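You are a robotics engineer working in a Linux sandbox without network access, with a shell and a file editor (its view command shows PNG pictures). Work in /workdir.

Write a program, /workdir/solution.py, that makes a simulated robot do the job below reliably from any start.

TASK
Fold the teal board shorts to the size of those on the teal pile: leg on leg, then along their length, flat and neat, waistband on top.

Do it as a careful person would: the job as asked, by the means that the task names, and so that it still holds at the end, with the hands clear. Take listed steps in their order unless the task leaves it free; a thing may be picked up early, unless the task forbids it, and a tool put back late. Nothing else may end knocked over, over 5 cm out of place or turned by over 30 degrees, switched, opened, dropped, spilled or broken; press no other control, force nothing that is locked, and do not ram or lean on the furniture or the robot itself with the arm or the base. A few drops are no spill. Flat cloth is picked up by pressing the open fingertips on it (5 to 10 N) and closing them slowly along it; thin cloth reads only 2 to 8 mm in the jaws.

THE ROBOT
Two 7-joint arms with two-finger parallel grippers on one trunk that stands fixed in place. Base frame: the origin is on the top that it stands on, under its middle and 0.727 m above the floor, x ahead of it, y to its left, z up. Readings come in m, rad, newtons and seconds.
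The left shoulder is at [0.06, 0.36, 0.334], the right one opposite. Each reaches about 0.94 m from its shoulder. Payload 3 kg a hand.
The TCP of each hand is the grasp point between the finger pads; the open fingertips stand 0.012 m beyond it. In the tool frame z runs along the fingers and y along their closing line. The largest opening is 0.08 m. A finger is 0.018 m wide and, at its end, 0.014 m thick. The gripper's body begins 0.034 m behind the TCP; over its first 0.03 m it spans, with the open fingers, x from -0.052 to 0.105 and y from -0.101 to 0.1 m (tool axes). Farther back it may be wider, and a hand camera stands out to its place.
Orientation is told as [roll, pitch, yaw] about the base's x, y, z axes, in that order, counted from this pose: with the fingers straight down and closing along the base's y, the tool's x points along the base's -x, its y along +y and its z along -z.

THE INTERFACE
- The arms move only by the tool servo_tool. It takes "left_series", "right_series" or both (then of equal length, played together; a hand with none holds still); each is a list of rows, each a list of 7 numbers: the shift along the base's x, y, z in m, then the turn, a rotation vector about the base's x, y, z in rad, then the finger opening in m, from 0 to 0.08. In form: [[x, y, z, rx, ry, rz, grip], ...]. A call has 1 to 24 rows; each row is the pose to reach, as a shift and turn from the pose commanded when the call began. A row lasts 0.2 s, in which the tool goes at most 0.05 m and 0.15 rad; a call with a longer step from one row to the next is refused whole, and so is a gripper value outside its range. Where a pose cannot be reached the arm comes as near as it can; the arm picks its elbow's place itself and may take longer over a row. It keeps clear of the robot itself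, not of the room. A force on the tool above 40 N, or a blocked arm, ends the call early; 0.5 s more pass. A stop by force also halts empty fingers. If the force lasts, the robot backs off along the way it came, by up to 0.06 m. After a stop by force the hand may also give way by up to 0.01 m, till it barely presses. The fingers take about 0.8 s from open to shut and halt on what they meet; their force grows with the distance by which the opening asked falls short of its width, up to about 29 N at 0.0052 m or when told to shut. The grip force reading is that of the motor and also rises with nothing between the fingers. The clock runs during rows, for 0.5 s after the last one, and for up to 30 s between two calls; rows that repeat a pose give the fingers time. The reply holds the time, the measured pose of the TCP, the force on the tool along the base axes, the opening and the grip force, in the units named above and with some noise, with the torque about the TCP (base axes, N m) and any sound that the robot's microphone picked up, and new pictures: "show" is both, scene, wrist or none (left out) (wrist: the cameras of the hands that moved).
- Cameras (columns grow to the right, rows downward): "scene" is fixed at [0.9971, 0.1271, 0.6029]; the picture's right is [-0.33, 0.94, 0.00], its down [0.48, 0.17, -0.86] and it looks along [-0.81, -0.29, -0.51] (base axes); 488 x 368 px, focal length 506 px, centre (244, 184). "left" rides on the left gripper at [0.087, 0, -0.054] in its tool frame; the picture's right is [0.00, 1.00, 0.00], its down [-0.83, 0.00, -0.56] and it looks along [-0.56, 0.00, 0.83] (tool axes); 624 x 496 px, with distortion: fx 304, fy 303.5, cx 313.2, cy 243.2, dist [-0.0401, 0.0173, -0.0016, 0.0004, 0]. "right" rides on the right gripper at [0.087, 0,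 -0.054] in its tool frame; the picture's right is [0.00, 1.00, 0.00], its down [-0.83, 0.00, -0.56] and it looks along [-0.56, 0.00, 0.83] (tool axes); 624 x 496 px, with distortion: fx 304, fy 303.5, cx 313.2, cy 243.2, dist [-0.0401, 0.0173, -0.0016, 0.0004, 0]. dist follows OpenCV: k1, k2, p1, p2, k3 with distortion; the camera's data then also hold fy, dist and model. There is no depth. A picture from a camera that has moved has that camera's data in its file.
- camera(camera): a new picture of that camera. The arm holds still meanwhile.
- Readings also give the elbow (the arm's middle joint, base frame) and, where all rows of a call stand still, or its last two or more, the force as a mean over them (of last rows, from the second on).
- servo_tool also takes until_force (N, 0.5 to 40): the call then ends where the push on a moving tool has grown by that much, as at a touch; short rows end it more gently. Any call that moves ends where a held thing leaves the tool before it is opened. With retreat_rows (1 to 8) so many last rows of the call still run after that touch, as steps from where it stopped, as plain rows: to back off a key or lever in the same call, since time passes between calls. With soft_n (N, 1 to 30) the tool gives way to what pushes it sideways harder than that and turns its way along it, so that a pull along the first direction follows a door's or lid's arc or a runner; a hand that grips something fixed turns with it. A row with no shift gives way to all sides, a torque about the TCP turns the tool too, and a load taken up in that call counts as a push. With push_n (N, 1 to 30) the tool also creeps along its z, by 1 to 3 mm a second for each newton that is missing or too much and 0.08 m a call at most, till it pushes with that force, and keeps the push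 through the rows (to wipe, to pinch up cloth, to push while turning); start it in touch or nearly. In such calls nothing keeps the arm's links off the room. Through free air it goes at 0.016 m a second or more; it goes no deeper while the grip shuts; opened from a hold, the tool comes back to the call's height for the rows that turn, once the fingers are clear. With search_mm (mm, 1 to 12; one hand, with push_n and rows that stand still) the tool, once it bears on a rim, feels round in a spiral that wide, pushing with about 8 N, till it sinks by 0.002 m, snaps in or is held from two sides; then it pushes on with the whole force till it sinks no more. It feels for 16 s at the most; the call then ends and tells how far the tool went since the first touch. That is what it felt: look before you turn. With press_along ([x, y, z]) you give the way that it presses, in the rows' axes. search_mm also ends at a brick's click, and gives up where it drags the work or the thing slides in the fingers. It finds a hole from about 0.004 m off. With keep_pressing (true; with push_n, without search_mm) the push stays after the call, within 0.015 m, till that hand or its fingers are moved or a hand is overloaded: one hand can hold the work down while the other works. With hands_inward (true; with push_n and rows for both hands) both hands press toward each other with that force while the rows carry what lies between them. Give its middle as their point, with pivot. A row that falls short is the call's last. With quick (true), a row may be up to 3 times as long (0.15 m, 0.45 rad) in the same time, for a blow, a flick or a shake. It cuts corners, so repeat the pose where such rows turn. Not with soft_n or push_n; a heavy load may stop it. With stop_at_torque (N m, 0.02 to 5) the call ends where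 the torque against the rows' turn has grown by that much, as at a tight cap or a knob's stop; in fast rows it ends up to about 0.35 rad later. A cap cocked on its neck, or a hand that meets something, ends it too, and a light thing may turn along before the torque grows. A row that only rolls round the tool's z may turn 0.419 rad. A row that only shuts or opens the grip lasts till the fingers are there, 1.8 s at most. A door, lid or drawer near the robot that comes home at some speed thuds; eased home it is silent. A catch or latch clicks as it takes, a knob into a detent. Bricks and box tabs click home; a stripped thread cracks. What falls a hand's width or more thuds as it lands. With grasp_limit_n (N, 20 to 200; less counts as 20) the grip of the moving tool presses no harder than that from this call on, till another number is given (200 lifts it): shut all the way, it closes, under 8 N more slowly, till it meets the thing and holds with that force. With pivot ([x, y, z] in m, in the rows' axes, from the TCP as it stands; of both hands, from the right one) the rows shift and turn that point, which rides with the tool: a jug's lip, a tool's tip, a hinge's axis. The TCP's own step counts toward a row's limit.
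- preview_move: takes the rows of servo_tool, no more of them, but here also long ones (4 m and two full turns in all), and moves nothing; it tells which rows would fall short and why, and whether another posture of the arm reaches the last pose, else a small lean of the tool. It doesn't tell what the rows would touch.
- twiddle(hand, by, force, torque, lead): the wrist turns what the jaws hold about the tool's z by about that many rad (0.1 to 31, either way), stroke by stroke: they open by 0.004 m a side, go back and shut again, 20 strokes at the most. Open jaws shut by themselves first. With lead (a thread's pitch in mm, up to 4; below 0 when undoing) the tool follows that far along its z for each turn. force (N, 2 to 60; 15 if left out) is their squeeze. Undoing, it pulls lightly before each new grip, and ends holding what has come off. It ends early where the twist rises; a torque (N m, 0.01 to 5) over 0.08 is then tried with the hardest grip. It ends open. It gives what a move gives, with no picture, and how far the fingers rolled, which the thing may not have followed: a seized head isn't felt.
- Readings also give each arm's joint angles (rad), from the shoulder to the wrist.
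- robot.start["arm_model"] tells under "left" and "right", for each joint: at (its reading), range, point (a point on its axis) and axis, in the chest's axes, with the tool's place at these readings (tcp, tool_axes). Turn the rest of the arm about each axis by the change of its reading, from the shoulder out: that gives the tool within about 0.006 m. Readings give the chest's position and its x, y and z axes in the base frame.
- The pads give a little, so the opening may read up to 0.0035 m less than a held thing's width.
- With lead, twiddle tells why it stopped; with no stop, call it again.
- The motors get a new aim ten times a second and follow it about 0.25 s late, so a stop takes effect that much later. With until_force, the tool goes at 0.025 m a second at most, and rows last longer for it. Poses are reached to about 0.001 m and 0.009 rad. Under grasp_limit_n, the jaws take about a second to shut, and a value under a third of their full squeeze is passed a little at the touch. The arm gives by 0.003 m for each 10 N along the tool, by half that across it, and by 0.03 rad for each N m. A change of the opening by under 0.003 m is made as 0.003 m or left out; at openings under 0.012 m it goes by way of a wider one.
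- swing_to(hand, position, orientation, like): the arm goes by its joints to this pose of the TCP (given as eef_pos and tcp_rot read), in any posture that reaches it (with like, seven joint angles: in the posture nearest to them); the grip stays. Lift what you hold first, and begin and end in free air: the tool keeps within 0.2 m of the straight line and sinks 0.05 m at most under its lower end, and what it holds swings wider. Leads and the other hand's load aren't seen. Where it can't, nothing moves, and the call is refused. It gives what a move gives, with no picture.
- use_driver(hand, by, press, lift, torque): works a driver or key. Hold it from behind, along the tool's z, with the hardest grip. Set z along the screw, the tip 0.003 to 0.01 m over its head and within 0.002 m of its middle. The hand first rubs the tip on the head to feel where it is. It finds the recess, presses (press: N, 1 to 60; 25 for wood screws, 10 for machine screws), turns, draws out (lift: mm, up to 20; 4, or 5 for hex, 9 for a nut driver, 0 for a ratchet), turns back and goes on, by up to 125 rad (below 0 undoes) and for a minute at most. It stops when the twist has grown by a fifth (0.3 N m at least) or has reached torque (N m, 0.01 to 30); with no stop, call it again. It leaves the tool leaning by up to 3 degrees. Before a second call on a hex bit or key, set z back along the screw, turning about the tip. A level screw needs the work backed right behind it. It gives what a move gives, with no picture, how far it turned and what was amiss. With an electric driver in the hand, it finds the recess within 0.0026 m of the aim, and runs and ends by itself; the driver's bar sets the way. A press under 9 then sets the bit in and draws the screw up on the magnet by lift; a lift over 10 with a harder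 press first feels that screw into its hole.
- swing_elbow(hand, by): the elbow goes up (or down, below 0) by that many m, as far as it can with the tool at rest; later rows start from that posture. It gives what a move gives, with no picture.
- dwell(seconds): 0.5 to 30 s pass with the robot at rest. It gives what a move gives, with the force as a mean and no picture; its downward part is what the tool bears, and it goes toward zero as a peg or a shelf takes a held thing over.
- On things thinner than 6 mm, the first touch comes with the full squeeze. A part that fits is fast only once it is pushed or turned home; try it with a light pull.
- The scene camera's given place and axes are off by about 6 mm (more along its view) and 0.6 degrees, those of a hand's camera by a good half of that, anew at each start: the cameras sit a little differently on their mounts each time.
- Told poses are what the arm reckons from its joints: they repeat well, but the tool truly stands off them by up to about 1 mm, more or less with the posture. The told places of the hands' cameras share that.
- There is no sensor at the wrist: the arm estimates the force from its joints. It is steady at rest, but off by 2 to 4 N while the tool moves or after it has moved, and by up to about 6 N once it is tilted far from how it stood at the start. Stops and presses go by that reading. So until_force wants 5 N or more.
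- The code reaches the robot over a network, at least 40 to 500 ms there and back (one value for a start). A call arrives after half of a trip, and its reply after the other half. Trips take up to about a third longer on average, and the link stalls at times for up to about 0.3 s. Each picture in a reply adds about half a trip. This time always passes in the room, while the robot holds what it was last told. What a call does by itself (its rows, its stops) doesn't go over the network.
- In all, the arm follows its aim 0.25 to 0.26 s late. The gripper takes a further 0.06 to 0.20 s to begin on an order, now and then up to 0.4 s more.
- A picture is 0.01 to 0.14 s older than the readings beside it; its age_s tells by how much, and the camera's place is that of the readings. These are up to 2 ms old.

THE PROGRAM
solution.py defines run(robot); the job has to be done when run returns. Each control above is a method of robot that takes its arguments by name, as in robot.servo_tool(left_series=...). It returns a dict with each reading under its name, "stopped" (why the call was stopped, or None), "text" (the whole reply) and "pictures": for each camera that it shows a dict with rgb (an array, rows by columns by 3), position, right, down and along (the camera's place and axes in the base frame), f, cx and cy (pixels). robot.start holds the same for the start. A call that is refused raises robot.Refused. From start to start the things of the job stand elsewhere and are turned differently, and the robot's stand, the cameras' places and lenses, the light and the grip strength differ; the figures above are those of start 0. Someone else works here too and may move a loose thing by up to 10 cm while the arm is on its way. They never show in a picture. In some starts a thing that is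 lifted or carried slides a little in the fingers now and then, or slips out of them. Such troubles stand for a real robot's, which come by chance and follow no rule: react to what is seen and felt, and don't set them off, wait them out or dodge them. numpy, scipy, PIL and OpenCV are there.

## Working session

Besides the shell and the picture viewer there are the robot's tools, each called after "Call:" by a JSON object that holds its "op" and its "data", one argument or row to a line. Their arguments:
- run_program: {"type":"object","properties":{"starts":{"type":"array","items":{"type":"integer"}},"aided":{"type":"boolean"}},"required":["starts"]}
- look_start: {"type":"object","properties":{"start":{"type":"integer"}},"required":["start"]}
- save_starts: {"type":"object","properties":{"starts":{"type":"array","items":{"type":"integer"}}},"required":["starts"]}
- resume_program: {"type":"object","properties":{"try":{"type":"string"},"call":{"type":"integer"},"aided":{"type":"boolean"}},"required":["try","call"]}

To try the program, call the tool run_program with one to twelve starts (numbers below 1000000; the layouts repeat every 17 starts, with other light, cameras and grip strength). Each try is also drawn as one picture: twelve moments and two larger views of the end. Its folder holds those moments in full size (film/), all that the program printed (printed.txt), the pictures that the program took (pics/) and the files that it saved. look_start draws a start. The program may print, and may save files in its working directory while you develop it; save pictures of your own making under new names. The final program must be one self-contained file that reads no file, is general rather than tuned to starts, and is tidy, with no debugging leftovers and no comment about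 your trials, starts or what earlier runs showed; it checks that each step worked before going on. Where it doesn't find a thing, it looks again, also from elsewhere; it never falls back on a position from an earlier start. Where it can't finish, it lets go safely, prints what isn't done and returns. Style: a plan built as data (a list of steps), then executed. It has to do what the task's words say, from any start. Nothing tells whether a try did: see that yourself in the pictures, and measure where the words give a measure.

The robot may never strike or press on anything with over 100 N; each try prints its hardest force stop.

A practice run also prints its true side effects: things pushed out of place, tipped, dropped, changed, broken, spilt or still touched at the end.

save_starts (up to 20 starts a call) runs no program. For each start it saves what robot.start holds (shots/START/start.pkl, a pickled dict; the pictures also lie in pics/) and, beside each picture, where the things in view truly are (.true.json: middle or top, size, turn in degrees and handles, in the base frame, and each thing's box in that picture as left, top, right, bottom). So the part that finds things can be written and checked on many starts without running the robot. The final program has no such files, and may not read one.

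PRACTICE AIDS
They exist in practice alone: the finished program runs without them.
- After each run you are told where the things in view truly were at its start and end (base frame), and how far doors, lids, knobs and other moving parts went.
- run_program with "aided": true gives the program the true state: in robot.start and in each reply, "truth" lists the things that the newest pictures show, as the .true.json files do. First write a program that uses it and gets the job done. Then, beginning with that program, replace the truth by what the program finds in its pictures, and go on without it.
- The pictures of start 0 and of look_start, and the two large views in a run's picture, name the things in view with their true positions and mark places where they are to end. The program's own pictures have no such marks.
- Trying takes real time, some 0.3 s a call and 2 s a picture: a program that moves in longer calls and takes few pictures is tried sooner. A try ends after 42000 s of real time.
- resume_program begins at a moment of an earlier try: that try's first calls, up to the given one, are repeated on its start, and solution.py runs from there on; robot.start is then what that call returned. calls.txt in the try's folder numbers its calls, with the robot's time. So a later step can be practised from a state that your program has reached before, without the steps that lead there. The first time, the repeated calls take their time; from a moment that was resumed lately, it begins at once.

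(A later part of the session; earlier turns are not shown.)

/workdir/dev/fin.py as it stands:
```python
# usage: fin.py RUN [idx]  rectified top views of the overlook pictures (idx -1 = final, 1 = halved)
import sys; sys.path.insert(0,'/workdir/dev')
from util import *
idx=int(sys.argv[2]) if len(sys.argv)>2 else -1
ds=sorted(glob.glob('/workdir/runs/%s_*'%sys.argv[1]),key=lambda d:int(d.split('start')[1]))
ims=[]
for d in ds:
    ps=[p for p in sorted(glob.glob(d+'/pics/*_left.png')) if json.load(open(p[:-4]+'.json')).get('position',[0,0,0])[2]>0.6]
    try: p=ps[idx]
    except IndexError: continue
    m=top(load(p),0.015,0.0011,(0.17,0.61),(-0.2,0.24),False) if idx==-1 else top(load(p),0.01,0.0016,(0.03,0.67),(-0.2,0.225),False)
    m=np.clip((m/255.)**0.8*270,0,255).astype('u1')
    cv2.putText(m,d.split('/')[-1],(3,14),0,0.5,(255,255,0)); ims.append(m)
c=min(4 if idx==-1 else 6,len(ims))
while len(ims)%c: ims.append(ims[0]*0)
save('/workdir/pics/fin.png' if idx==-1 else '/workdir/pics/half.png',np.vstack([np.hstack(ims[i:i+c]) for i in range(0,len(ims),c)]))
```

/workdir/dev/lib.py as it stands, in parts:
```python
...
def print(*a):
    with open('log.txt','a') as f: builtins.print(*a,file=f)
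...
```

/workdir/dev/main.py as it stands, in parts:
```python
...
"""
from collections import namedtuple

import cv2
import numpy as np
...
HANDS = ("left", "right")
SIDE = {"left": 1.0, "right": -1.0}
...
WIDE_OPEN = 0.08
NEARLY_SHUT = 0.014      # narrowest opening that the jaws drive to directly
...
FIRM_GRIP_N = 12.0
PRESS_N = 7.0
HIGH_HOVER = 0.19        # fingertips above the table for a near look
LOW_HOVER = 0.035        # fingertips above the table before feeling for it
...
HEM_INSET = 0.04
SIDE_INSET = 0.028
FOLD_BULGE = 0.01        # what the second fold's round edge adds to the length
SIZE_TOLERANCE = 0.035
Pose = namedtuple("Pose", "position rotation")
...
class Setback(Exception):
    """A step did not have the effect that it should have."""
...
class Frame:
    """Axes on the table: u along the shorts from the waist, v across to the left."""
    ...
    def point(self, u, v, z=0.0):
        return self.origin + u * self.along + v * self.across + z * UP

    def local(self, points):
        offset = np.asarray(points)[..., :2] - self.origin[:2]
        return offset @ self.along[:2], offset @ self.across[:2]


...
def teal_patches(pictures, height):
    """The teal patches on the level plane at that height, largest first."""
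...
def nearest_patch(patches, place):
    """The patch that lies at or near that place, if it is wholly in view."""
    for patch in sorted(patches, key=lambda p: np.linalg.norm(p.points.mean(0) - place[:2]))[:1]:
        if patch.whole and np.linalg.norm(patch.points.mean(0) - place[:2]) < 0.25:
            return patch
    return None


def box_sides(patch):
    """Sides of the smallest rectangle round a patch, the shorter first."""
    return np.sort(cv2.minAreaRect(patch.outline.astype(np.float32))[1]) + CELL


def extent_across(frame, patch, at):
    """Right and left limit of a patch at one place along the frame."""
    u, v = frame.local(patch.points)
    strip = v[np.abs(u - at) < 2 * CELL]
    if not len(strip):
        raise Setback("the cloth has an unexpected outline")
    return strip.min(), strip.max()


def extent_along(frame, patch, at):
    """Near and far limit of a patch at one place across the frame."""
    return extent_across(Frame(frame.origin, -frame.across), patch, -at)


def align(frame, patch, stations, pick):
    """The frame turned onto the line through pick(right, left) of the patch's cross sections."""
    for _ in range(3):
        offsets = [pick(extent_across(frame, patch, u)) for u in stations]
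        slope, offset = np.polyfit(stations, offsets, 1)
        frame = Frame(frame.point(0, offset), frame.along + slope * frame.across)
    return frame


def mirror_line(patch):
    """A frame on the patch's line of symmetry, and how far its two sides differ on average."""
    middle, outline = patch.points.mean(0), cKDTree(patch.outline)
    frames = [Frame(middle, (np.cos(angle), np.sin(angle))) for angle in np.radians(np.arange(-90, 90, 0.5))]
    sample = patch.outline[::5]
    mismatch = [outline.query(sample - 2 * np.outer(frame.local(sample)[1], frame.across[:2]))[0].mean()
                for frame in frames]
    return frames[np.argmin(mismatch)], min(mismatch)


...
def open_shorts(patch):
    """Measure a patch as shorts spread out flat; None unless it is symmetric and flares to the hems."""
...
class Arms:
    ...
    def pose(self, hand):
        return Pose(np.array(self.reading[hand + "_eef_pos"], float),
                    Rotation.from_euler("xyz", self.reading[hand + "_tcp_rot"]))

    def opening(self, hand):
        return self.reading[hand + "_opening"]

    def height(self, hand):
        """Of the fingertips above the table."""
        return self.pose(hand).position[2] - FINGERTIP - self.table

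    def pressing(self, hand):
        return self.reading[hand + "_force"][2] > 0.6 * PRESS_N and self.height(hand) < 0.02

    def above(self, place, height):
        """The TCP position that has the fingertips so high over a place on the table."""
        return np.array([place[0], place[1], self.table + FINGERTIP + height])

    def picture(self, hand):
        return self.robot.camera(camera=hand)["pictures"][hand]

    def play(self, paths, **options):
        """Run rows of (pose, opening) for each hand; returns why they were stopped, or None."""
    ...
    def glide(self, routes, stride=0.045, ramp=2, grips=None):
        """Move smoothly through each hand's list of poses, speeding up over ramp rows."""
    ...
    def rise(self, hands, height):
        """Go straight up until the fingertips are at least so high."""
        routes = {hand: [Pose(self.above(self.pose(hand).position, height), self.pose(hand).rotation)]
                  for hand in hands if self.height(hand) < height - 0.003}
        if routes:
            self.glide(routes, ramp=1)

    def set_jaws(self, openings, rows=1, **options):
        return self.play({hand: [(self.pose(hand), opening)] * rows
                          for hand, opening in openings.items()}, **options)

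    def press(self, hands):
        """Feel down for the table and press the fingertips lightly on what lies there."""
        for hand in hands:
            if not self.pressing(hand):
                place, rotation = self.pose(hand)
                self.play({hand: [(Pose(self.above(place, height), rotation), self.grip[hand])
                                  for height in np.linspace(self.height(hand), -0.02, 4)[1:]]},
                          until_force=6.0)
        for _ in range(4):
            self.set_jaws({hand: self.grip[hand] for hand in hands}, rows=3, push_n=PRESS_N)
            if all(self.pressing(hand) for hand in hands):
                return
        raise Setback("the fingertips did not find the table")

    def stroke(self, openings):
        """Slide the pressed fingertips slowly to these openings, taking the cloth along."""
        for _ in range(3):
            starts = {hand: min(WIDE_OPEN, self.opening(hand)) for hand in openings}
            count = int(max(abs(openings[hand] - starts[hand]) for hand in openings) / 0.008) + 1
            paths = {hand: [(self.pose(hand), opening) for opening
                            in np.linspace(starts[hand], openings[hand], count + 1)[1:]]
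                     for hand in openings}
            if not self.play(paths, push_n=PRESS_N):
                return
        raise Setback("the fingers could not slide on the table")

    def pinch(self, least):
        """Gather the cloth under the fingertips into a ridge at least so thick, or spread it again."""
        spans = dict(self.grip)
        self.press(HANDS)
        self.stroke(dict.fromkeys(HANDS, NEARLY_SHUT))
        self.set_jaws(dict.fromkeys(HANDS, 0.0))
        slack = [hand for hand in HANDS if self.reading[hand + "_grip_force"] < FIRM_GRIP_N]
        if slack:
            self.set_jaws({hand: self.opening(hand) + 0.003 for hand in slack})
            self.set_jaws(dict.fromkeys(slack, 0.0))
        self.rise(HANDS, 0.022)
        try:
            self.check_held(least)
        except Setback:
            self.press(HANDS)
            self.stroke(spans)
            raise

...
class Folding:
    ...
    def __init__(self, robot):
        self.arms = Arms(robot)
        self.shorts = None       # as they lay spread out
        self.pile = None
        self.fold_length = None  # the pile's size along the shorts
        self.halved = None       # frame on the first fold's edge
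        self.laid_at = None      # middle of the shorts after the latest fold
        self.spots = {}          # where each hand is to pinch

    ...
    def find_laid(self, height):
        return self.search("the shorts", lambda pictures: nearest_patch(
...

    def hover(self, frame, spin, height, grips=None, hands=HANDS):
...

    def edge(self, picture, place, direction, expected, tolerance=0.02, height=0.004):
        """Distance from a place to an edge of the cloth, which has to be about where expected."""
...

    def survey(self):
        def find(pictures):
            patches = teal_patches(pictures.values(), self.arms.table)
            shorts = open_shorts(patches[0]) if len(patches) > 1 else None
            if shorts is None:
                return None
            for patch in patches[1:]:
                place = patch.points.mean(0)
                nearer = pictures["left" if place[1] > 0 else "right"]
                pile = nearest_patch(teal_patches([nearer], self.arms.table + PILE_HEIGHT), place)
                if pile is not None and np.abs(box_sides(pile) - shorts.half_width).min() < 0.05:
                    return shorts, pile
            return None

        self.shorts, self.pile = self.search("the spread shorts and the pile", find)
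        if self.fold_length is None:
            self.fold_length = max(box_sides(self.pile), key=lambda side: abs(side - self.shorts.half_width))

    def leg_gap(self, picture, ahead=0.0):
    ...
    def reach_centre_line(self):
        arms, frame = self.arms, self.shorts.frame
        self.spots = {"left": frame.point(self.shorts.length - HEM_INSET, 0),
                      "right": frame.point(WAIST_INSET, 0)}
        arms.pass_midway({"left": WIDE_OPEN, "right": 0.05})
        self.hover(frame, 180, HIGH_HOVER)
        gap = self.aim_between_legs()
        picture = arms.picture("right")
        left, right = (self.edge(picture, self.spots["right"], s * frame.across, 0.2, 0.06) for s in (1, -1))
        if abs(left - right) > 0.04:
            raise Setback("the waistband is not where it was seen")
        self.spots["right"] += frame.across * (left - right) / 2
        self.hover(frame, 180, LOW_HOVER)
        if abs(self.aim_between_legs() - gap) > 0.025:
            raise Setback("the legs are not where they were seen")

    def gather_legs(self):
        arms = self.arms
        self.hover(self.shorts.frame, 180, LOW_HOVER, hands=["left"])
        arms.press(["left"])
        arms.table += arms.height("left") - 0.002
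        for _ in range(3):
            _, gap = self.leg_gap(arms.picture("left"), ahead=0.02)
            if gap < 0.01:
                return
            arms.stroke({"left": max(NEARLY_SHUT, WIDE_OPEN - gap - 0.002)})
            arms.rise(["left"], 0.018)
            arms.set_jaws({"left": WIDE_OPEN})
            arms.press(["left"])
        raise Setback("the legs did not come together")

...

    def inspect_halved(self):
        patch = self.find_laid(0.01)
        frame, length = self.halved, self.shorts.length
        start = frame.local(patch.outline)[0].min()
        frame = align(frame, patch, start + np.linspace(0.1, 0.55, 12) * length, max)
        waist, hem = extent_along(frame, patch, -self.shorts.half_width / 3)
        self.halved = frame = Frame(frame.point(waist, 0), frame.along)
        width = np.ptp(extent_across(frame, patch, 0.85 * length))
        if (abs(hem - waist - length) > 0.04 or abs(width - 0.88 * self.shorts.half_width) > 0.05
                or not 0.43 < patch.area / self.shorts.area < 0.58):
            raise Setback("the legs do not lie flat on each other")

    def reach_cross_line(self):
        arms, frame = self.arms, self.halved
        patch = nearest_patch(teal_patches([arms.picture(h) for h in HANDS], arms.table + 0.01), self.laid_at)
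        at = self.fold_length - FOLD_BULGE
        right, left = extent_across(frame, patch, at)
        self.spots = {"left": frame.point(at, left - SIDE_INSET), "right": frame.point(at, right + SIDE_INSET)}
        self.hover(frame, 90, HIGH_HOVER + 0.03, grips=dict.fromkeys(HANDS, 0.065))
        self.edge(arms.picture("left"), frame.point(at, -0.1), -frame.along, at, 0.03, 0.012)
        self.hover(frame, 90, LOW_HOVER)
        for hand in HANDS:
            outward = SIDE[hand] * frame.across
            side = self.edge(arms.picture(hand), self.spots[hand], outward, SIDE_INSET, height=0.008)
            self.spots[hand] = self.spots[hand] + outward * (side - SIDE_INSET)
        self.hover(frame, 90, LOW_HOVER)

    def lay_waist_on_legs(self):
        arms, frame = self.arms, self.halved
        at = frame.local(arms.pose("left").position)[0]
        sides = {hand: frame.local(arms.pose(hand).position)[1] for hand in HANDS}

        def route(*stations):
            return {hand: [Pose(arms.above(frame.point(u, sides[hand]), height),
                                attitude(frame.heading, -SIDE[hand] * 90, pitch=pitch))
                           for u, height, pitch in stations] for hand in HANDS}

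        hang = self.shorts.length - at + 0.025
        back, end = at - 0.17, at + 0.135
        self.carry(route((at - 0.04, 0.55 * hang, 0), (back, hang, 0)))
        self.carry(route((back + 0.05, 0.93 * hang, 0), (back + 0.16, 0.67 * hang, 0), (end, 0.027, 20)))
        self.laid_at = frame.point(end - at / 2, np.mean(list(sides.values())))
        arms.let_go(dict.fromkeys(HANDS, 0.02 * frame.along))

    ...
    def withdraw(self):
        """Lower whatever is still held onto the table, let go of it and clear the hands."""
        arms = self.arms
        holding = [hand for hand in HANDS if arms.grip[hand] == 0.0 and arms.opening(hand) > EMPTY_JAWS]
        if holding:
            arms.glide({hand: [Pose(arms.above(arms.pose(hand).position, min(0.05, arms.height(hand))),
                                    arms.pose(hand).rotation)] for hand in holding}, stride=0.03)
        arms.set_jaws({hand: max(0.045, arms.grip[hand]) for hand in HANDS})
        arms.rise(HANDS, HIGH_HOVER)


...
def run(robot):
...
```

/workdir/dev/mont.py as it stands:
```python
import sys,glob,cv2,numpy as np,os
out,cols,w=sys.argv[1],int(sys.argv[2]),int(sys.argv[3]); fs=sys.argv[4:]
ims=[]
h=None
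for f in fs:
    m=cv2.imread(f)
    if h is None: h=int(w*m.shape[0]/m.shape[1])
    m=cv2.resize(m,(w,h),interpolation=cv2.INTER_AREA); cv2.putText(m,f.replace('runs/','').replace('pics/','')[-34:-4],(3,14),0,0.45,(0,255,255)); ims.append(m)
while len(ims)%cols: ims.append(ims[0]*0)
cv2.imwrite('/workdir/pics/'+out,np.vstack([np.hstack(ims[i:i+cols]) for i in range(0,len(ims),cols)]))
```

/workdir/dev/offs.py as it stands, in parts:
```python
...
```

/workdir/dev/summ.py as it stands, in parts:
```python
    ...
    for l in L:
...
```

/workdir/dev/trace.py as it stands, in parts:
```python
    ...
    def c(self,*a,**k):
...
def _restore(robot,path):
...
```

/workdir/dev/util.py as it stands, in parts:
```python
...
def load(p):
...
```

View /workdir/pics/a.png

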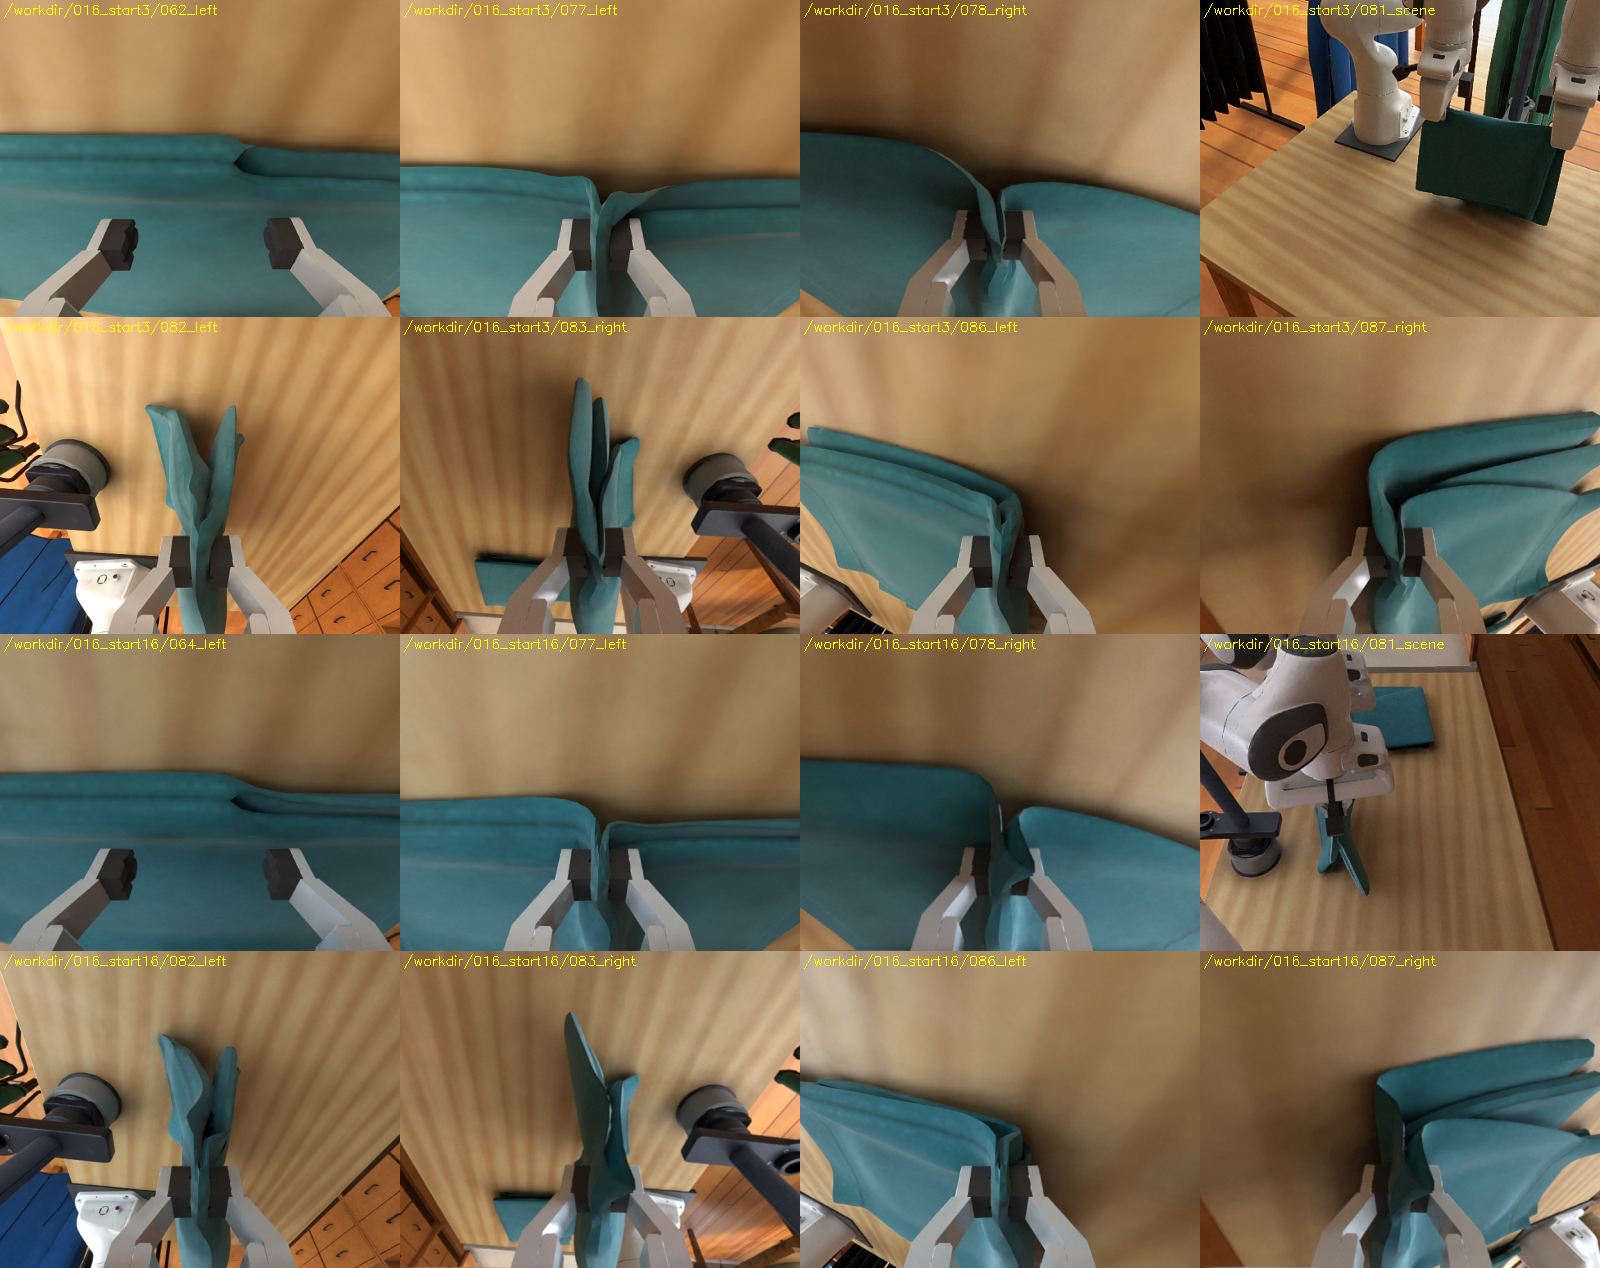

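```bash
cd /workdir && awk '/STEP 7/{f=1} /STEP 6/{if(f)exit} f' runs/016_start9/log.txt | cut -c1-175;  awk '/STEP 8/{f=1} /STEP 6/{if(f)exit} f' runs/016_start5/log.txt | cut -c1-175 | head -9; ls runs/016_start9/pics | grep png | tail -n +22 | tr '\n' ' '; echo; ls runs/016_start5/pics | grep png | tail -n +22 | tr '\n' ' '
```

```text
STEP 7 reach over the second fold line call 44
glide<hover<reach_cross_line t=86 | l [0.372 0.138 0.225] F[-1  0  1] o65.0 g0 | r [ 0.402 -0.074  0.225] F[0 0 3] o64.8 g0 
   edge [0.382 0.068] [-1.  -0.1] 0.271 0.27
glide<hover<reach_cross_line t=89 | l [0.373 0.139 0.04 ] F[-2  0  2] o65.0 g0 | r [ 0.402 -0.074  0.04 ] F[ 0 -1  2] o64.8 g0 
   edge [0.372 0.139] [-0.1  1. ] 0.028 0.041
   edge [ 0.401 -0.074] [ 0.1 -1. ] 0.028 0.017
glide<hover<reach_cross_line t=91 | l [0.37  0.151 0.04 ] F[-1 -1  1] o65.0 g0 | r [ 0.4   -0.064  0.04 ] F[ 0 -2  2] o64.8 g0 
STEP 8 pinch both ends of that line call 52
press<pinch<pinch_cross_line t=93 | l [0.37  0.151 0.019] F[-1  0  3] o65.0 g0 | r [ 0.4   -0.062  0.041] F[ 1 -1  1] o64.8 g0 stopped in row 2 (left hand): the force on the t
press<pinch<pinch_cross_line t=95 | l [0.37  0.151 0.019] F[-1  0  2] o65.0 g0 | r [ 0.401 -0.063  0.01 ] F[ 0 -1  6] o64.8 g0 stopped in row 3 (right hand): the force on the 
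set_jaws<press<pinch t=96 | l [0.37  0.151 0.018] F[-1  0  6] o65.0 g0 | r [ 0.4   -0.063  0.01 ] F[ 2 -1  6] o64.8 g0 
stroke<pinch<pinch_cross_line t=102 | l [0.371 0.151 0.01 ] F[-3  0  8] o13.8 g0 | r [ 0.4   -0.062  0.01 ] F[1 0 6] o13.0 g6 
set_jaws<pinch<pinch_cross_line t=103 | l [0.371 0.151 0.01 ] F[-2 -1  8] o2.3 g37 | r [ 0.4   -0.062  0.01 ] F[1 0 7] o6.4 g37 
glide<rise<pinch t=104 | l [0.37  0.151 0.025] F[0 0 1] o2.2 g37 | r [ 0.4   -0.062  0.026] F[-1  1  0] o6.4 g37 
press<pinch<pinch_cross_line t=106 | l [0.371 0.151 0.01 ] F[-3 -1  5] o2.3 g37 | r [ 0.4   -0.062  0.026] F[-1  1  0] o6.4 g37 stopped in row 2 (left hand): the force on the 
press<pinch<pinch_cross_line t=108 | l [0.371 0.151 0.01 ] F[-2 -1  4] o2.3 g37 | r [ 0.4   -0.062  0.01 ] F[0 0 5] o6.4 g36 stopped in row 2 (right hand): the force on the to
set_jaws<press<pinch t=109 | l [0.371 0.151 0.01 ] F[-2 -1  6] o2.3 g37 | r [ 0.4   -0.062  0.01 ] F[-1 -1  8] o6.4 g38 
stroke<pinch<pinch_cross_line t=112 | l [0.372 0.151 0.01 ] F[1 0 7] o64.4 g0 | r [ 0.401 -0.062  0.01 ] F[1 0 6] o64.1 g0 
set_jaws<withdraw t=113 | l [0.372 0.151 0.01 ] F[1 0 7] o64.4 g0 | r [ 0.401 -0.062  0.01 ] F[1 0 6] o64.1 g0 
glide<rise<withdraw t=115 | l [0.371 0.151 0.194] F[-2  0  0] o64.9 g0 | r [ 0.399 -0.062  0.193] F[0 0 1] o64.8 g0 
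STEP 8 pinch both ends of that line call 50
press<pinch<pinch_cross_line t=76 | l [0.371 0.151 0.012] F[-1 -1  2] o65.0 g0 | r [ 0.402 -0.061  0.042] F[0 1 0] o64.4 g0 stopped in row 3 (left hand): the force on the tool
press<pinch<pinch_cross_line t=78 | l [0.371 0.151 0.012] F[-1 -1  1] o65.0 g0 | r [ 0.402 -0.06   0.012] F[-1  1  2] o64.4 g0 stopped in row 3 (right hand): the force on the 
set_jaws<press<pinch t=80 | l [0.371 0.151 0.012] F[-2  0  7] o65.0 g0 | r [ 0.402 -0.06   0.011] F[-2 -2  7] o64.4 g0 
stroke<pinch<pinch_cross_line t=84 | l [0.371 0.151 0.014] F[-1 -2  0] o15.2 g0 | r [ 0.402 -0.059  0.012] F[0 0 3] o13.9 g6 stopped in row 7 (left hand): the held thing left 
stroke<pinch<pinch_cross_line t=85 | l [0.371 0.151 0.012] F[-1 -1  4] o13.9 g2 | r [ 0.402 -0.059  0.011] F[0 0 5] o13.9 g6 
set_jaws<pinch<pinch_cross_line t=87 | l [0.371 0.151 0.013] F[ 0 -1  5] o6.9 g30 | r [ 0.402 -0.059  0.012] F[1 0 5] o4.6 g41 
glide<rise<pinch t=88 | l [0.371 0.151 0.027] F[-1  0 -3] o6.6 g29 | r [ 0.401 -0.06   0.028] F[0 1 0] o4.6 g41 
press<pinch<pinch_cross_line t=90 | l [0.371 0.151 0.014] F[-1 -1  1] o6.6 g29 | r [ 0.402 -0.06   0.028] F[ 0  2 -1] o4.6 g41 stopped in row 2 (left hand): the force on the t
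056_left.png 057_right.png 060_left.png 063_left.png 064_right.png 074_left.png 075_right.png 085_left.png 086_right.png 087_left.png 088_right.png 091_left.png 093_left.png 094_right.png 108_left.png 109_right.png 119_left.png 120_right.png 121_left.png 122_right.png 124_left.png 126_left.png 127_right.png 137_left.png 138_right.png 141_scene.png 142_left.png 143_right.png 145_scene.png 146_left.png 147_right.png 151_left.png 152_right.png 
053_left.png 054_right.png 057_left.png 059_left.png 060_right.png 071_left.png 072_right.png 083_left.png 084_right.png 085_left.png 086_right.png 088_left.png 091_left.png 092_right.png 103_left.png 104_right.png 106_scene.png 107_left.png 108_right.png 110_scene.png 111_left.png 112_right.png 117_left.png 118_right.png 
```

```bash
cd /workdir && cat > dev/t2.py <<'E'
import sys; sys.path.insert(0,'/workdir/dev')
from util import *
import main as M
for r in sys.argv[1:]:
  for d in sorted(glob.glob('/workdir/runs/%s_*'%r),key=lambda d:int(d.split('start')[1])):
    ps={h:[p for p in sorted(glob.glob(d+'/pics/*_%s.png'%h)) if json.load(open(p[:-4]+'.json')).get('position',[0,0,0])[2]>0.6] for h in M.HANDS}
    s=M.open_shorts(M.teal_patches([load(ps[h][0]) for h in M.HANDS],0)[0]); o=[]
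    for i,z in ((1,0.005),(-1,0.01)):
        p=M.nearest_patch(M.teal_patches([load(ps[h][i]) for h in M.HANDS],z),np.array([0.37,0.02]))
        hull=cv2.contourArea(cv2.convexHull(p.outline.astype('f4')))
        o.append('area %.3f solid %.3f box %s'%(p.area/s.area,cv2.contourArea(p.outline.astype('f4'))/hull,np.round(M.box_sides(p),3)))
    print(d[-11:],*o,sep=' | ')
E
python3 dev/t2.py 014 016
```

```text
/014_start0 | area 0.497 solid 0.977 box [0.289 0.507] | area 0.301 solid 0.958 box [0.291 0.296]
/014_start1 | area 0.478 solid 0.973 box [0.28  0.508] | area 0.299 solid 0.931 box [0.294 0.301]
/014_start2 | area 0.492 solid 0.974 box [0.284 0.512] | area 0.302 solid 0.939 box [0.296 0.297]
/014_start7 | area 0.484 solid 0.974 box [0.279 0.508] | area 0.299 solid 0.953 box [0.291 0.291]
014_start10 | area 0.487 solid 0.973 box [0.289 0.503] | area 0.306 solid 0.941 box [0.299 0.3  ]
014_start11 | area 0.561 solid 0.915 box [0.386 0.527] | area 0.552 solid 0.915 box [0.384 0.521]
/016_start3 | area 0.502 solid 0.978 box [0.296 0.497] | area 0.301 solid 0.961 box [0.283 0.299]
/016_start4 | area 0.481 solid 0.978 box [0.275 0.51 ] | area 0.294 solid 0.961 box [0.285 0.29 ]
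/016_start5 | area 0.499 solid 0.976 box [0.293 0.499] | area 0.304 solid 0.963 box [0.29  0.296]
/016_start6 | area 0.487 solid 0.976 box [0.286 0.509] | area 0.295 solid 0.953 box [0.288 0.295]
/016_start8 | area 0.502 solid 0.980 box [0.297 0.495] | area 0.303 solid 0.950 box [0.286 0.304]
/016_start9 | area 0.487 solid 0.975 box [0.284 0.496] | area 0.306 solid 0.949 box [0.293 0.296]
016_start11 | area 0.488 solid 0.974 box [0.281 0.507] | area 0.298 solid 0.960 box [0.289 0.297]
016_start12 | area 0.489 solid 0.971 box [0.289 0.503] | area 0.295 solid 0.931 box [0.283 0.302]
016_start13 | area 0.492 solid 0.970 box [0.292 0.504] | area 0.293 solid 0.940 box [0.284 0.294]
016_start14 | area 0.494 solid 0.970 box [0.291 0.505] | area 0.292 solid 0.944 box [0.282 0.293]
016_start15 | area 0.498 solid 0.978 box [0.292 0.498] | area 0.296 solid 0.944 box [0.285 0.297]
016_start16 | area 0.497 solid 0.973 box [0.297 0.495] | area 0.295 solid 0.957 box [0.279 0.301]
```

```bash
cd /workdir && python3 - <<'E'
s=open('dev/main.py').read()
def rep(a,b):
    global s
    assert s.count(a)==1,a
    s=s.replace(a,b)
def between(a,b,new):
    global s
    i=s.index(a); j=s.index(b,i); s=s[:i]+new+s[j:]
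rep('PRESS_N = 7.0\n','PRESS_N = 8.0\nPRESSED_FLAT = 0.007     # fingertips that stand higher have not flattened the layers\n')
rep('SIDE_INSET = 0.028\n','''SIDE_INSET = {"left": 0.03, "right": 0.04}
HANDS_APART = 0.19       # least distance of the hands side by side
OFF_CENTRE = 0.005       # toward the upper leg, which takes the shorter way as the shorts are laid
''')
rep('''> 0.6 * PRESS_N and self.height(hand) < 0.02''','''> 0.6 * PRESS_N and self.height(hand) < PRESSED_FLAT''')
rep('''        for _ in range(4):
            self.set_jaws({hand: self.grip[hand] for hand in hands}, rows=3, push_n=PRESS_N)
''','''        for force in (PRESS_N, PRESS_N, 10.0, 10.0, 13.0):
            self.set_jaws({hand: self.grip[hand] for hand in hands}, rows=3, push_n=force)
''')
between('        for _ in range(3):\n            starts = {hand: min(WIDE_OPEN','    def pinch(self, least)','''        starts = {hand: np.clip(self.opening(hand), NEARLY_SHUT, WIDE_OPEN) for hand in openings}
        count = int(max(abs(openings[hand] - starts[hand]) for hand in openings) / 0.008) + 1
        self.play({hand: [(self.pose(hand), opening) for opening
                          in np.linspace(starts[hand], openings[hand], count + 1)[1:]]
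                   for hand in openings}, **options)

''')
rep('def stroke(self, openings):','def stroke(self, openings, **options):')
rep('''        self.stroke(dict.fromkeys(HANDS, NEARLY_SHUT))
''','''        self.stroke(dict.fromkeys(HANDS, 2 * NEARLY_SHUT), push_n=PRESS_N)
        self.stroke(dict.fromkeys(HANDS, NEARLY_SHUT))
''')
rep('self.stroke(spans)','self.stroke(spans, push_n=PRESS_N)')
rep('''WIDE_OPEN - gap - 0.002)})
            arms.rise(["left"], 0.018)
            arms.set_jaws({"left": WIDE_OPEN})
''','''WIDE_OPEN - gap - 0.002)}, push_n=PRESS_N)
            arms.rise(["left"], 0.018)
            self.spots["left"] = middle - OFF_CENTRE * frame.across
            self.hover(frame, 180, 0.018, grips={"left": WIDE_OPEN}, hands=["left"])
''')
rep('''        arms = self.arms
        self.hover(self.shorts.frame, 180, LOW_HOVER, hands=["left"])
''','''        arms, frame, middle = self.arms, self.shorts.frame, self.spots["left"]
        self.hover(frame, 180, LOW_HOVER, hands=["left"])
''')
rep('''frame.across * (left - right) / 2
        self.hover''','''frame.across * ((left - right) / 2 - OFF_CENTRE)
        self.hover''')
between('    def inspect_halved','    def lay_waist_on_legs','''    def inspect_halved(self):
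        patch = self.find_laid(0.01)
        if not 0.44 < patch.area / self.shorts.area < 0.545 or solidity(patch) < 0.945:
            raise Setback("the legs do not lie flat on each other")
        frame = self.halved
        start = frame.local(patch.outline)[0].min()
        frame = onto_left_edge(frame, patch, start + np.linspace(0.1, 0.55, 12) * self.shorts.length)
        waist, _ = extent_along(frame, patch, -self.shorts.half_width / 3)
        self.halved = frame = Frame(frame.point(waist, 0), frame.along)
        right, left = extent_across(frame, patch, self.fold_at)
        self.spots = {"left": frame.point(self.fold_at, left - SIDE_INSET["left"]),
                      "right": frame.point(self.fold_at, right + SIDE_INSET["right"])}

    def hover_side_by_side(self, height):
        across = self.halved.across
        lack = max(0.0, HANDS_APART - (self.spots["left"] - self.spots["right"]) @ across)
        for hand in HANDS:
            self.spots[hand] += SIDE[hand] * across * lack / 2
        self.hover(self.halved, 90, height, grips=dict.fromkeys(HANDS, 0.072))

    def reach_cross_line(self):
        arms, frame = self.arms, self.halved
        self.hover_side_by_side(HIGH_HOVER + 0.03)
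        self.edge(arms.picture("left"), frame.point(self.fold_at, -self.shorts.half_width / 3), -frame.along,
                  self.fold_at, tolerance=0.02, height=0.012)
        self.hover_side_by_side(LOW_HOVER)
        for hand, inset in SIDE_INSET.items():
            outward = SIDE[hand] * frame.across
            side = self.edge(arms.picture(hand), self.spots[hand], outward, inset, tolerance=0.025, height=0.008)
            self.spots[hand] += outward * (side - inset)
        self.hover_side_by_side(LOW_HOVER)

''')
between('def align(','def mirror_line','''def onto_left_edge(frame, patch, stations):
    """The frame moved onto the line that the patch's left edge follows at those places along it."""
    slope, offset = np.polyfit(stations, [extent_across(frame, patch, u)[1] for u in stations], 1)
    return Frame(frame.point(0, offset), frame.along + slope * frame.across)


''')
rep('def extent_across(','''def solidity(patch):
    """The part of its convex hull that a patch fills."""
    outline = patch.outline.astype(np.float32)
    return cv2.contourArea(outline) / cv2.contourArea(cv2.convexHull(outline))


def extent_across(''')
rep('''        if self.fold_length is None:
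            self.fold_length = max(box_sides(self.pile), key=lambda side: abs(side - self.shorts.half_width))
''','''        if self.fold_at is None:
            pile_length = max(box_sides(self.pile), key=lambda side: abs(side - self.shorts.half_width))
            self.fold_at = pile_length - FOLD_BULGE
''')
rep("self.fold_length = None  # the pile's size along the shorts","self.fold_at = None      # the second fold's distance from the waist")
between('        if holding:\n','        arms.set_jaws({hand: max(0.045','''        if holding:
            with suppress(Setback):
                arms.glide({hand: [arms.at_height(hand, min(0.05, arms.height(hand)))] for hand in holding},
                           stride=0.03)
''')
rep('from collections import namedtuple\n','from collections import namedtuple\nfrom contextlib import suppress\n')
rep('''    def picture(self, hand):''','''    def at_height(self, hand, height):
        """The hand's pose, moved straight up or down to that height."""
        place, rotation = self.pose(hand)
        return Pose(self.above(place, height), rotation)

    def picture(self, hand):''')
between('        routes = {hand: [Pose(self.above(self.pose(hand).position, height)','        if routes:','''        routes = {hand: [self.at_height(hand, height)] for hand in hands if self.height(hand) < height - 0.003}
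''')
between('                place, rotation = self.pose(hand)\n                self.play','        for force in','''                heights = np.linspace(self.height(hand), -0.02, 4)[1:]
                self.play({hand: [(self.at_height(hand, h), self.grip[hand]) for h in heights]}, until_force=6.0)
''')
open('dev/main.py','w').write(s)
E
cat dev/main.py dev/trace.py > solution.py; python3 -c "import solution"; python3 -m pyflakes dev/main.py
```

```text
python3.13: No module named pyflakes
```

Call:
{"op": "run_program", "data": {
  "starts": [20,33,26,22],
  "aided": true
}}

```text
start 20: the program ran to its end; ended at 105 s after 71 calls; force stops 0; side effects: none; picture: runs/017_start20/film.png
truly, at the start (base frame, m): board shorts middle [0.339, -0.033, -0.004], its own corners (two of the hem, then the upper outer ends) [[0.55, -0.369, 0.0], [0.603, 0.263, 0.0], [0.115, 0.185, 0.0], [0.083, -0.207, 0.004]], the middle of its top edge [0.098, -0.013, -0.005], 100% lying open; folded board shorts middle [0.384, 0.448, 0.017], turned 83.0 degrees; folded board shorts middle [0.393, 0.457, 0.001], turned 81.0 degrees
truly, at the end (base frame, m): board shorts middle [0.426, 0.032, 0.004], its own corners (two of the hem, then the upper outer ends) [[0.383, -0.114, -0.005], [0.361, -0.129, 0.005], [0.274, -0.03, -0.005], [0.289, -0.047, 0.019]], the middle of its top edge [0.265, 0.141, 0.012], 30% lying open
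folded to 0.287 x 0.291 m; the pile measures 0.283 x 0.309 m

start 33: the program ran to its end; ended at 95 s after 71 calls; force stops 0; side effects: none; picture: runs/017_start33/film.png
truly, at the start (base frame, m): board shorts middle [0.315, -0.014, -0.005], its own corners (two of the hem, then the upper outer ends) [[0.548, -0.335, -0.001], [0.559, 0.299, -0.001], [0.077, 0.189, -0.001], [0.071, -0.204, 0.003]], the middle of its top edge [0.074, -0.009, -0.006], 100% lying open
truly, at the end (base frame, m): board shorts middle [0.402, 0.05, 0.002], its own corners (two of the hem, then the upper outer ends) [[0.379, -0.111, -0.007], [0.33, -0.113, 0.007], [0.265, -0.049, -0.005], [0.265, -0.032, 0.017]], the middle of its top edge [0.226, 0.135, -0.006], 30% lying open
folded to 0.281 x 0.283 m; the pile measures 0.280 x 0.311 m

start 26: the program ran to its end; ended at 127 s after 71 calls; force stops 0; side effects: none; picture: runs/017_start26/film.png
truly, at the start (base frame, m): board shorts middle [0.339, -0.016, 0.0], its own corners (two of the hem, then the upper outer ends) [[0.582, -0.329, 0.003], [0.572, 0.305, 0.003], [0.094, 0.179, 0.004], [0.101, -0.214, 0.008]], the middle of its top edge [0.097, -0.019, -0.001], 100% lying open
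truly, at the end (base frame, m): board shorts middle [0.435, 0.055, 0.006], its own corners (two of the hem, then the upper outer ends) [[0.395, -0.117, -0.001], [0.378, -0.113, 0.013], [0.292, -0.029, -0.001], [0.295, -0.036, 0.015]], the middle of its top edge [0.261, 0.154, 0.011], 31% lying open
folded to 0.276 x 0.291 m; the pile measures 0.279 x 0.304 m

start 22: the program ran to its end; ended at 111 s after 73 calls; force stops 0; side effects: none; picture: runs/017_start22/film.png
truly, at the start (base frame, m): board shorts middle [0.339, 0.0, -0.007], its own corners (two of the hem, then the upper outer ends) [[0.584, -0.312, -0.003], [0.569, 0.322, -0.003], [0.093, 0.193, -0.003], [0.102, -0.2, 0.001]], the middle of its top edge [0.097, -0.005, -0.008], 100% lying open; folded board shorts middle [0.309, 0.533, 0.015], turned 90.0 degrees
truly, at the end (base frame, m): board shorts middle [0.427, 0.058, 0.0], its own corners (two of the hem, then the upper outer ends) [[0.392, -0.126, -0.008], [0.359, -0.118, -0.003], [0.286, -0.018, -0.007], [0.286, -0.021, 0.008]], the middle of its top edge [0.261, 0.161, 0.012], 32% lying open
folded to 0.274 x 0.303 m; the pile measures 0.280 x 0.300 m
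```

```bash
cd /workdir; python3 dev/summ.py 017; python3 dev/offs.py 017; python3 dev/fin.py 017
```

```text
20 hem 27 waist 23 top 44 | P 4.6(27)/5.3(27) 4.6/5.3 4.6/5.3 P 7.3(23)/6.6(23) 7.3/6.6 7.0/6.6
22 hem 34 waist 3 top 34 | P 3.7(28)/5.6(29) 3.7/5.3 3.7/5.3 P 9.3(34)/8.7(16) 9.0/8.7 9.0/8.7
26 hem 17 waist 8 top 32 | P 3.7(34)/5.0(34) 3.7/5.0 3.7/4.9 P 8.1(33)/8.3(31) 8.1/8.3 7.8/8.2
33 hem 49 waist 17 top 42 | P 4.0(31)/5.3(31) 3.7/5.3 4.0/5.1 P 5.1(31)/6.4(31) 5.1/6.4 5.1/6.4
 20 up h -2,+19 w-19, +2 | flat h+20, +5 w +9,-10 | up h+21, -9 w-20,+19 | flat h+24,+12 w+13,-19
 22 up h-19, -3 w-22,+22 | flat h -8,-15 w -5, +4 | up h+22,+16 w-17, +3 | flat h+32,-12 w -0, -3
 26 up h -8, +1 w-14, +2 | flat h +2, -6 w +2, -8 | up h+29, +4 w-13, +4 | flat h+16, -6 w +2, -7
 33 up h-21,+12 w-24,+24 | flat h -4, +2 w -2,+13 | up h+46,+29 w-16, +8 | flat h+49, -4 w +2,+17
```

```bash
cd /workdir && ls runs/017_start33/pics | grep png | tr '\n' ' '; awk '/STEP 8/{f=1} /STEP 9/{if(f)exit} f' runs/017_start33/log.txt | cut -c1-150; python3 - <<'E'
import glob,subprocess
P=sorted(glob.glob('runs/017_start33/pics/*.png'))
subprocess.run(['python3','dev/mont.py','a.png','4','400',*[P[i] for i in (9,11,12,14,17,18,19,22,23,24,25,27,28,30,31,32)]])
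E
```

```text
000_left.png 000_right.png 000_scene.png 002_left.png 003_right.png 007_left.png 008_right.png 011_left.png 016_left.png 023_left.png 024_right.png 034_left.png 035_right.png 038_scene.png 039_left.png 040_right.png 043_scene.png 044_left.png 045_right.png 051_left.png 052_right.png 055_left.png 057_left.png 058_right.png 069_left.png 070_right.png 073_scene.png 074_left.png 075_right.png 077_scene.png 078_left.png 079_right.png 084_left.png 085_right.png STEP 8 pinch both ends of that line call 49
press<pinch<pinch_cross_line t=68 | l [0.351 0.14  0.01 ] F[0 0 3] o71.9 g0 | r [ 0.376 -0.052  0.041] F[ 1  2 -1] o71.9 g0 stopped in row 3 (left han
press<pinch<pinch_cross_line t=70 | l [0.351 0.141 0.01 ] F[0 0 1] o71.9 g0 | r [ 0.376 -0.052  0.01 ] F[ 0 -1  2] o71.9 g0 stopped in row 3 (right ha
set_jaws<press<pinch t=72 | l [0.35  0.14  0.009] F[0 0 7] o71.9 g0 | r [ 0.376 -0.052  0.009] F[-2 -2  8] o71.9 g0 
stroke<pinch<pinch_cross_line t=75 | l [0.351 0.14  0.009] F[ 0 -1  7] o28.4 g0 | r [ 0.377 -0.052  0.009] F[ 2 -1  8] o27.9 g0 
stroke<pinch<pinch_cross_line t=76 | l [0.351 0.14  0.009] F[-1 -1  3] o13.4 g6 | r [ 0.377 -0.051  0.01 ] F[1 0 5] o12.5 g4 stopped in row 2 (left ha
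set_jaws<pinch<pinch_cross_line t=77 | l [0.351 0.14  0.01 ] F[-1 -1  4] o5.3 g31 | r [ 0.377 -0.05   0.01 ] F[1 0 5] o6.6 g31 
glide<rise<pinch t=78 | l [0.351 0.14  0.026] F[-1 -1 -2] o5.1 g31 | r [ 0.377 -0.051  0.026] F[ 2  2 -1] o6.4 g31 
```

View /workdir/pics/a.png

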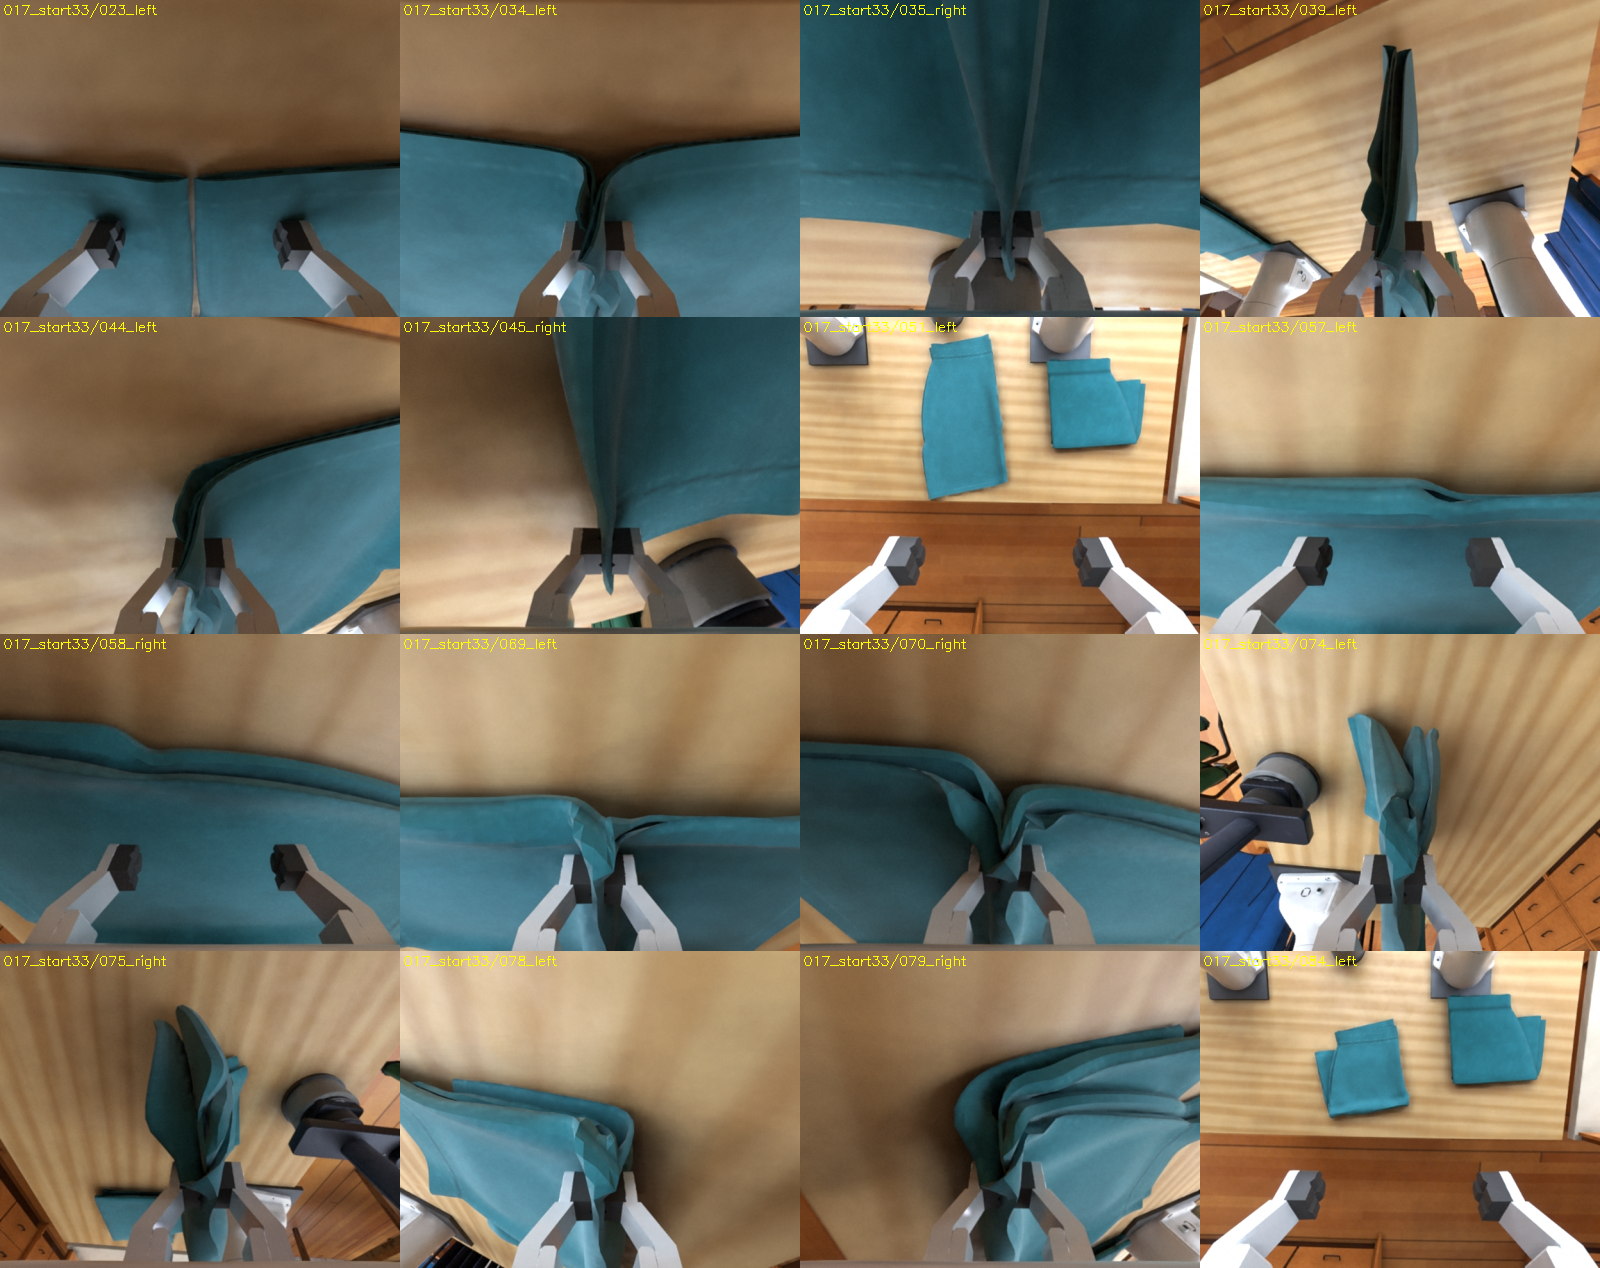

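```bash
cd /workdir && cat > dev/x2.py <<'E'

def _off(a,tag):
    r=a.robot.camera(camera='right'); l=a.reading
    t=[t for t in r['truth'] if t['name']=='board shorts'][0]; c=np.array(t['own_corners'])
    print(tag,'hem top/bottom x %.0f %.0f  dy %.0f | waist %.0f %.0f |'%(1e3*c[0,0],1e3*c[1,0],1e3*(c[0,1]-c[1,1]),1e3*c[3,0],1e3*c[2,0]),*['z%.1f F%.0f o%.1f g%.0f'%(1e3*a.height(h),l[h+'_force'][2],1e3*a.opening(h),l[h+'_grip_force']) for h in HANDS],(l['stopped'] or '')[:70])
def run(robot):
    job,i=_restore(robot,STATE); a=job.arms
    a.press(HANDS); a.set_jaws(dict(a.grip),rows=3,push_n=N); _off(a,'pressed')
    o=a.grip['left']
    for to in (0.05,0.03,0.014):
        n=int((o-to)/STEP)+1
        a.play({h:[(a.pose(h),g) for g in np.linspace(o,to,n+1)[1:]] for h in HANDS},push_n=N); o=to; _off(a,to)
    a.set_jaws(dict.fromkeys(HANDS,0.0)); _off(a,'shut')
    a.rise(HANDS,0.022); _off(a,'up'); a.picture('left')
E
(cat dev/main.py dev/trace.py dev/x2.py; echo "STATE='/workdir/runs/017_start33/state_49.pkl'; N=8; STEP=0.008") > solution.py
```

```text
(no output)
```

Call:
{"op": "resume_program", "data": {
  "try": "runs/017_start33",
  "call": 49,
  "aided": true
}}

```text
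start 33: the program ran to its end; ended at 82 s after 16 calls; force stops 0; side effects: surf shorts is still touched; picture: runs/018_start33/film.png
truly, at the start (base frame, m): board shorts middle [0.315, -0.014, -0.005], its own corners (two of the hem, then the upper outer ends) [[0.548, -0.335, -0.001], [0.559, 0.299, -0.001], [0.077, 0.189, -0.001], [0.071, -0.204, 0.003]], the middle of its top edge [0.074, -0.009, -0.006], 100% lying open
truly, at the end (base frame, m): board shorts middle [0.338, 0.046, 0.001], its own corners (two of the hem, then the upper outer ends) [[0.574, -0.069, 0.018], [0.58, -0.072, -0.006], [0.136, -0.054, -0.005], [0.137, -0.037, 0.02]], the middle of its top edge [0.103, 0.132, -0.004], 44% lying open
pressed hem top/bottom x 598 602  dy 2 | waist 108 113 | z3.5 F8 o71.9 g0 z3.5 F8 o71.9 g0 
0.05 hem top/bottom x 588 593  dy 4 | waist 120 125 | z3.5 F8 o48.4 g2 z3.6 F8 o50.4 g0 
0.03 hem top/bottom x 578 584  dy 2 | waist 130 132 | z3.8 F8 o28.8 g3 z3.6 F7 o30.4 g0 
0.014 hem top/bottom x 575 582  dy 3 | waist 134 134 | z4.9 F1 o19.1 g0 z4.5 F2 o19.1 g1 stopped in row 2 (left hand): the held thing left the tool; the comman
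shut hem top/bottom x 575 582  dy 4 | waist 137 135 | z5.9 F4 o8.4 g26 z5.1 F4 o12.1 g29 
up hem top/bottom x 574 580  dy 3 | waist 137 136 | z20.8 F-2 o7.7 g24 z20.1 F-0 o11.9 g29
```

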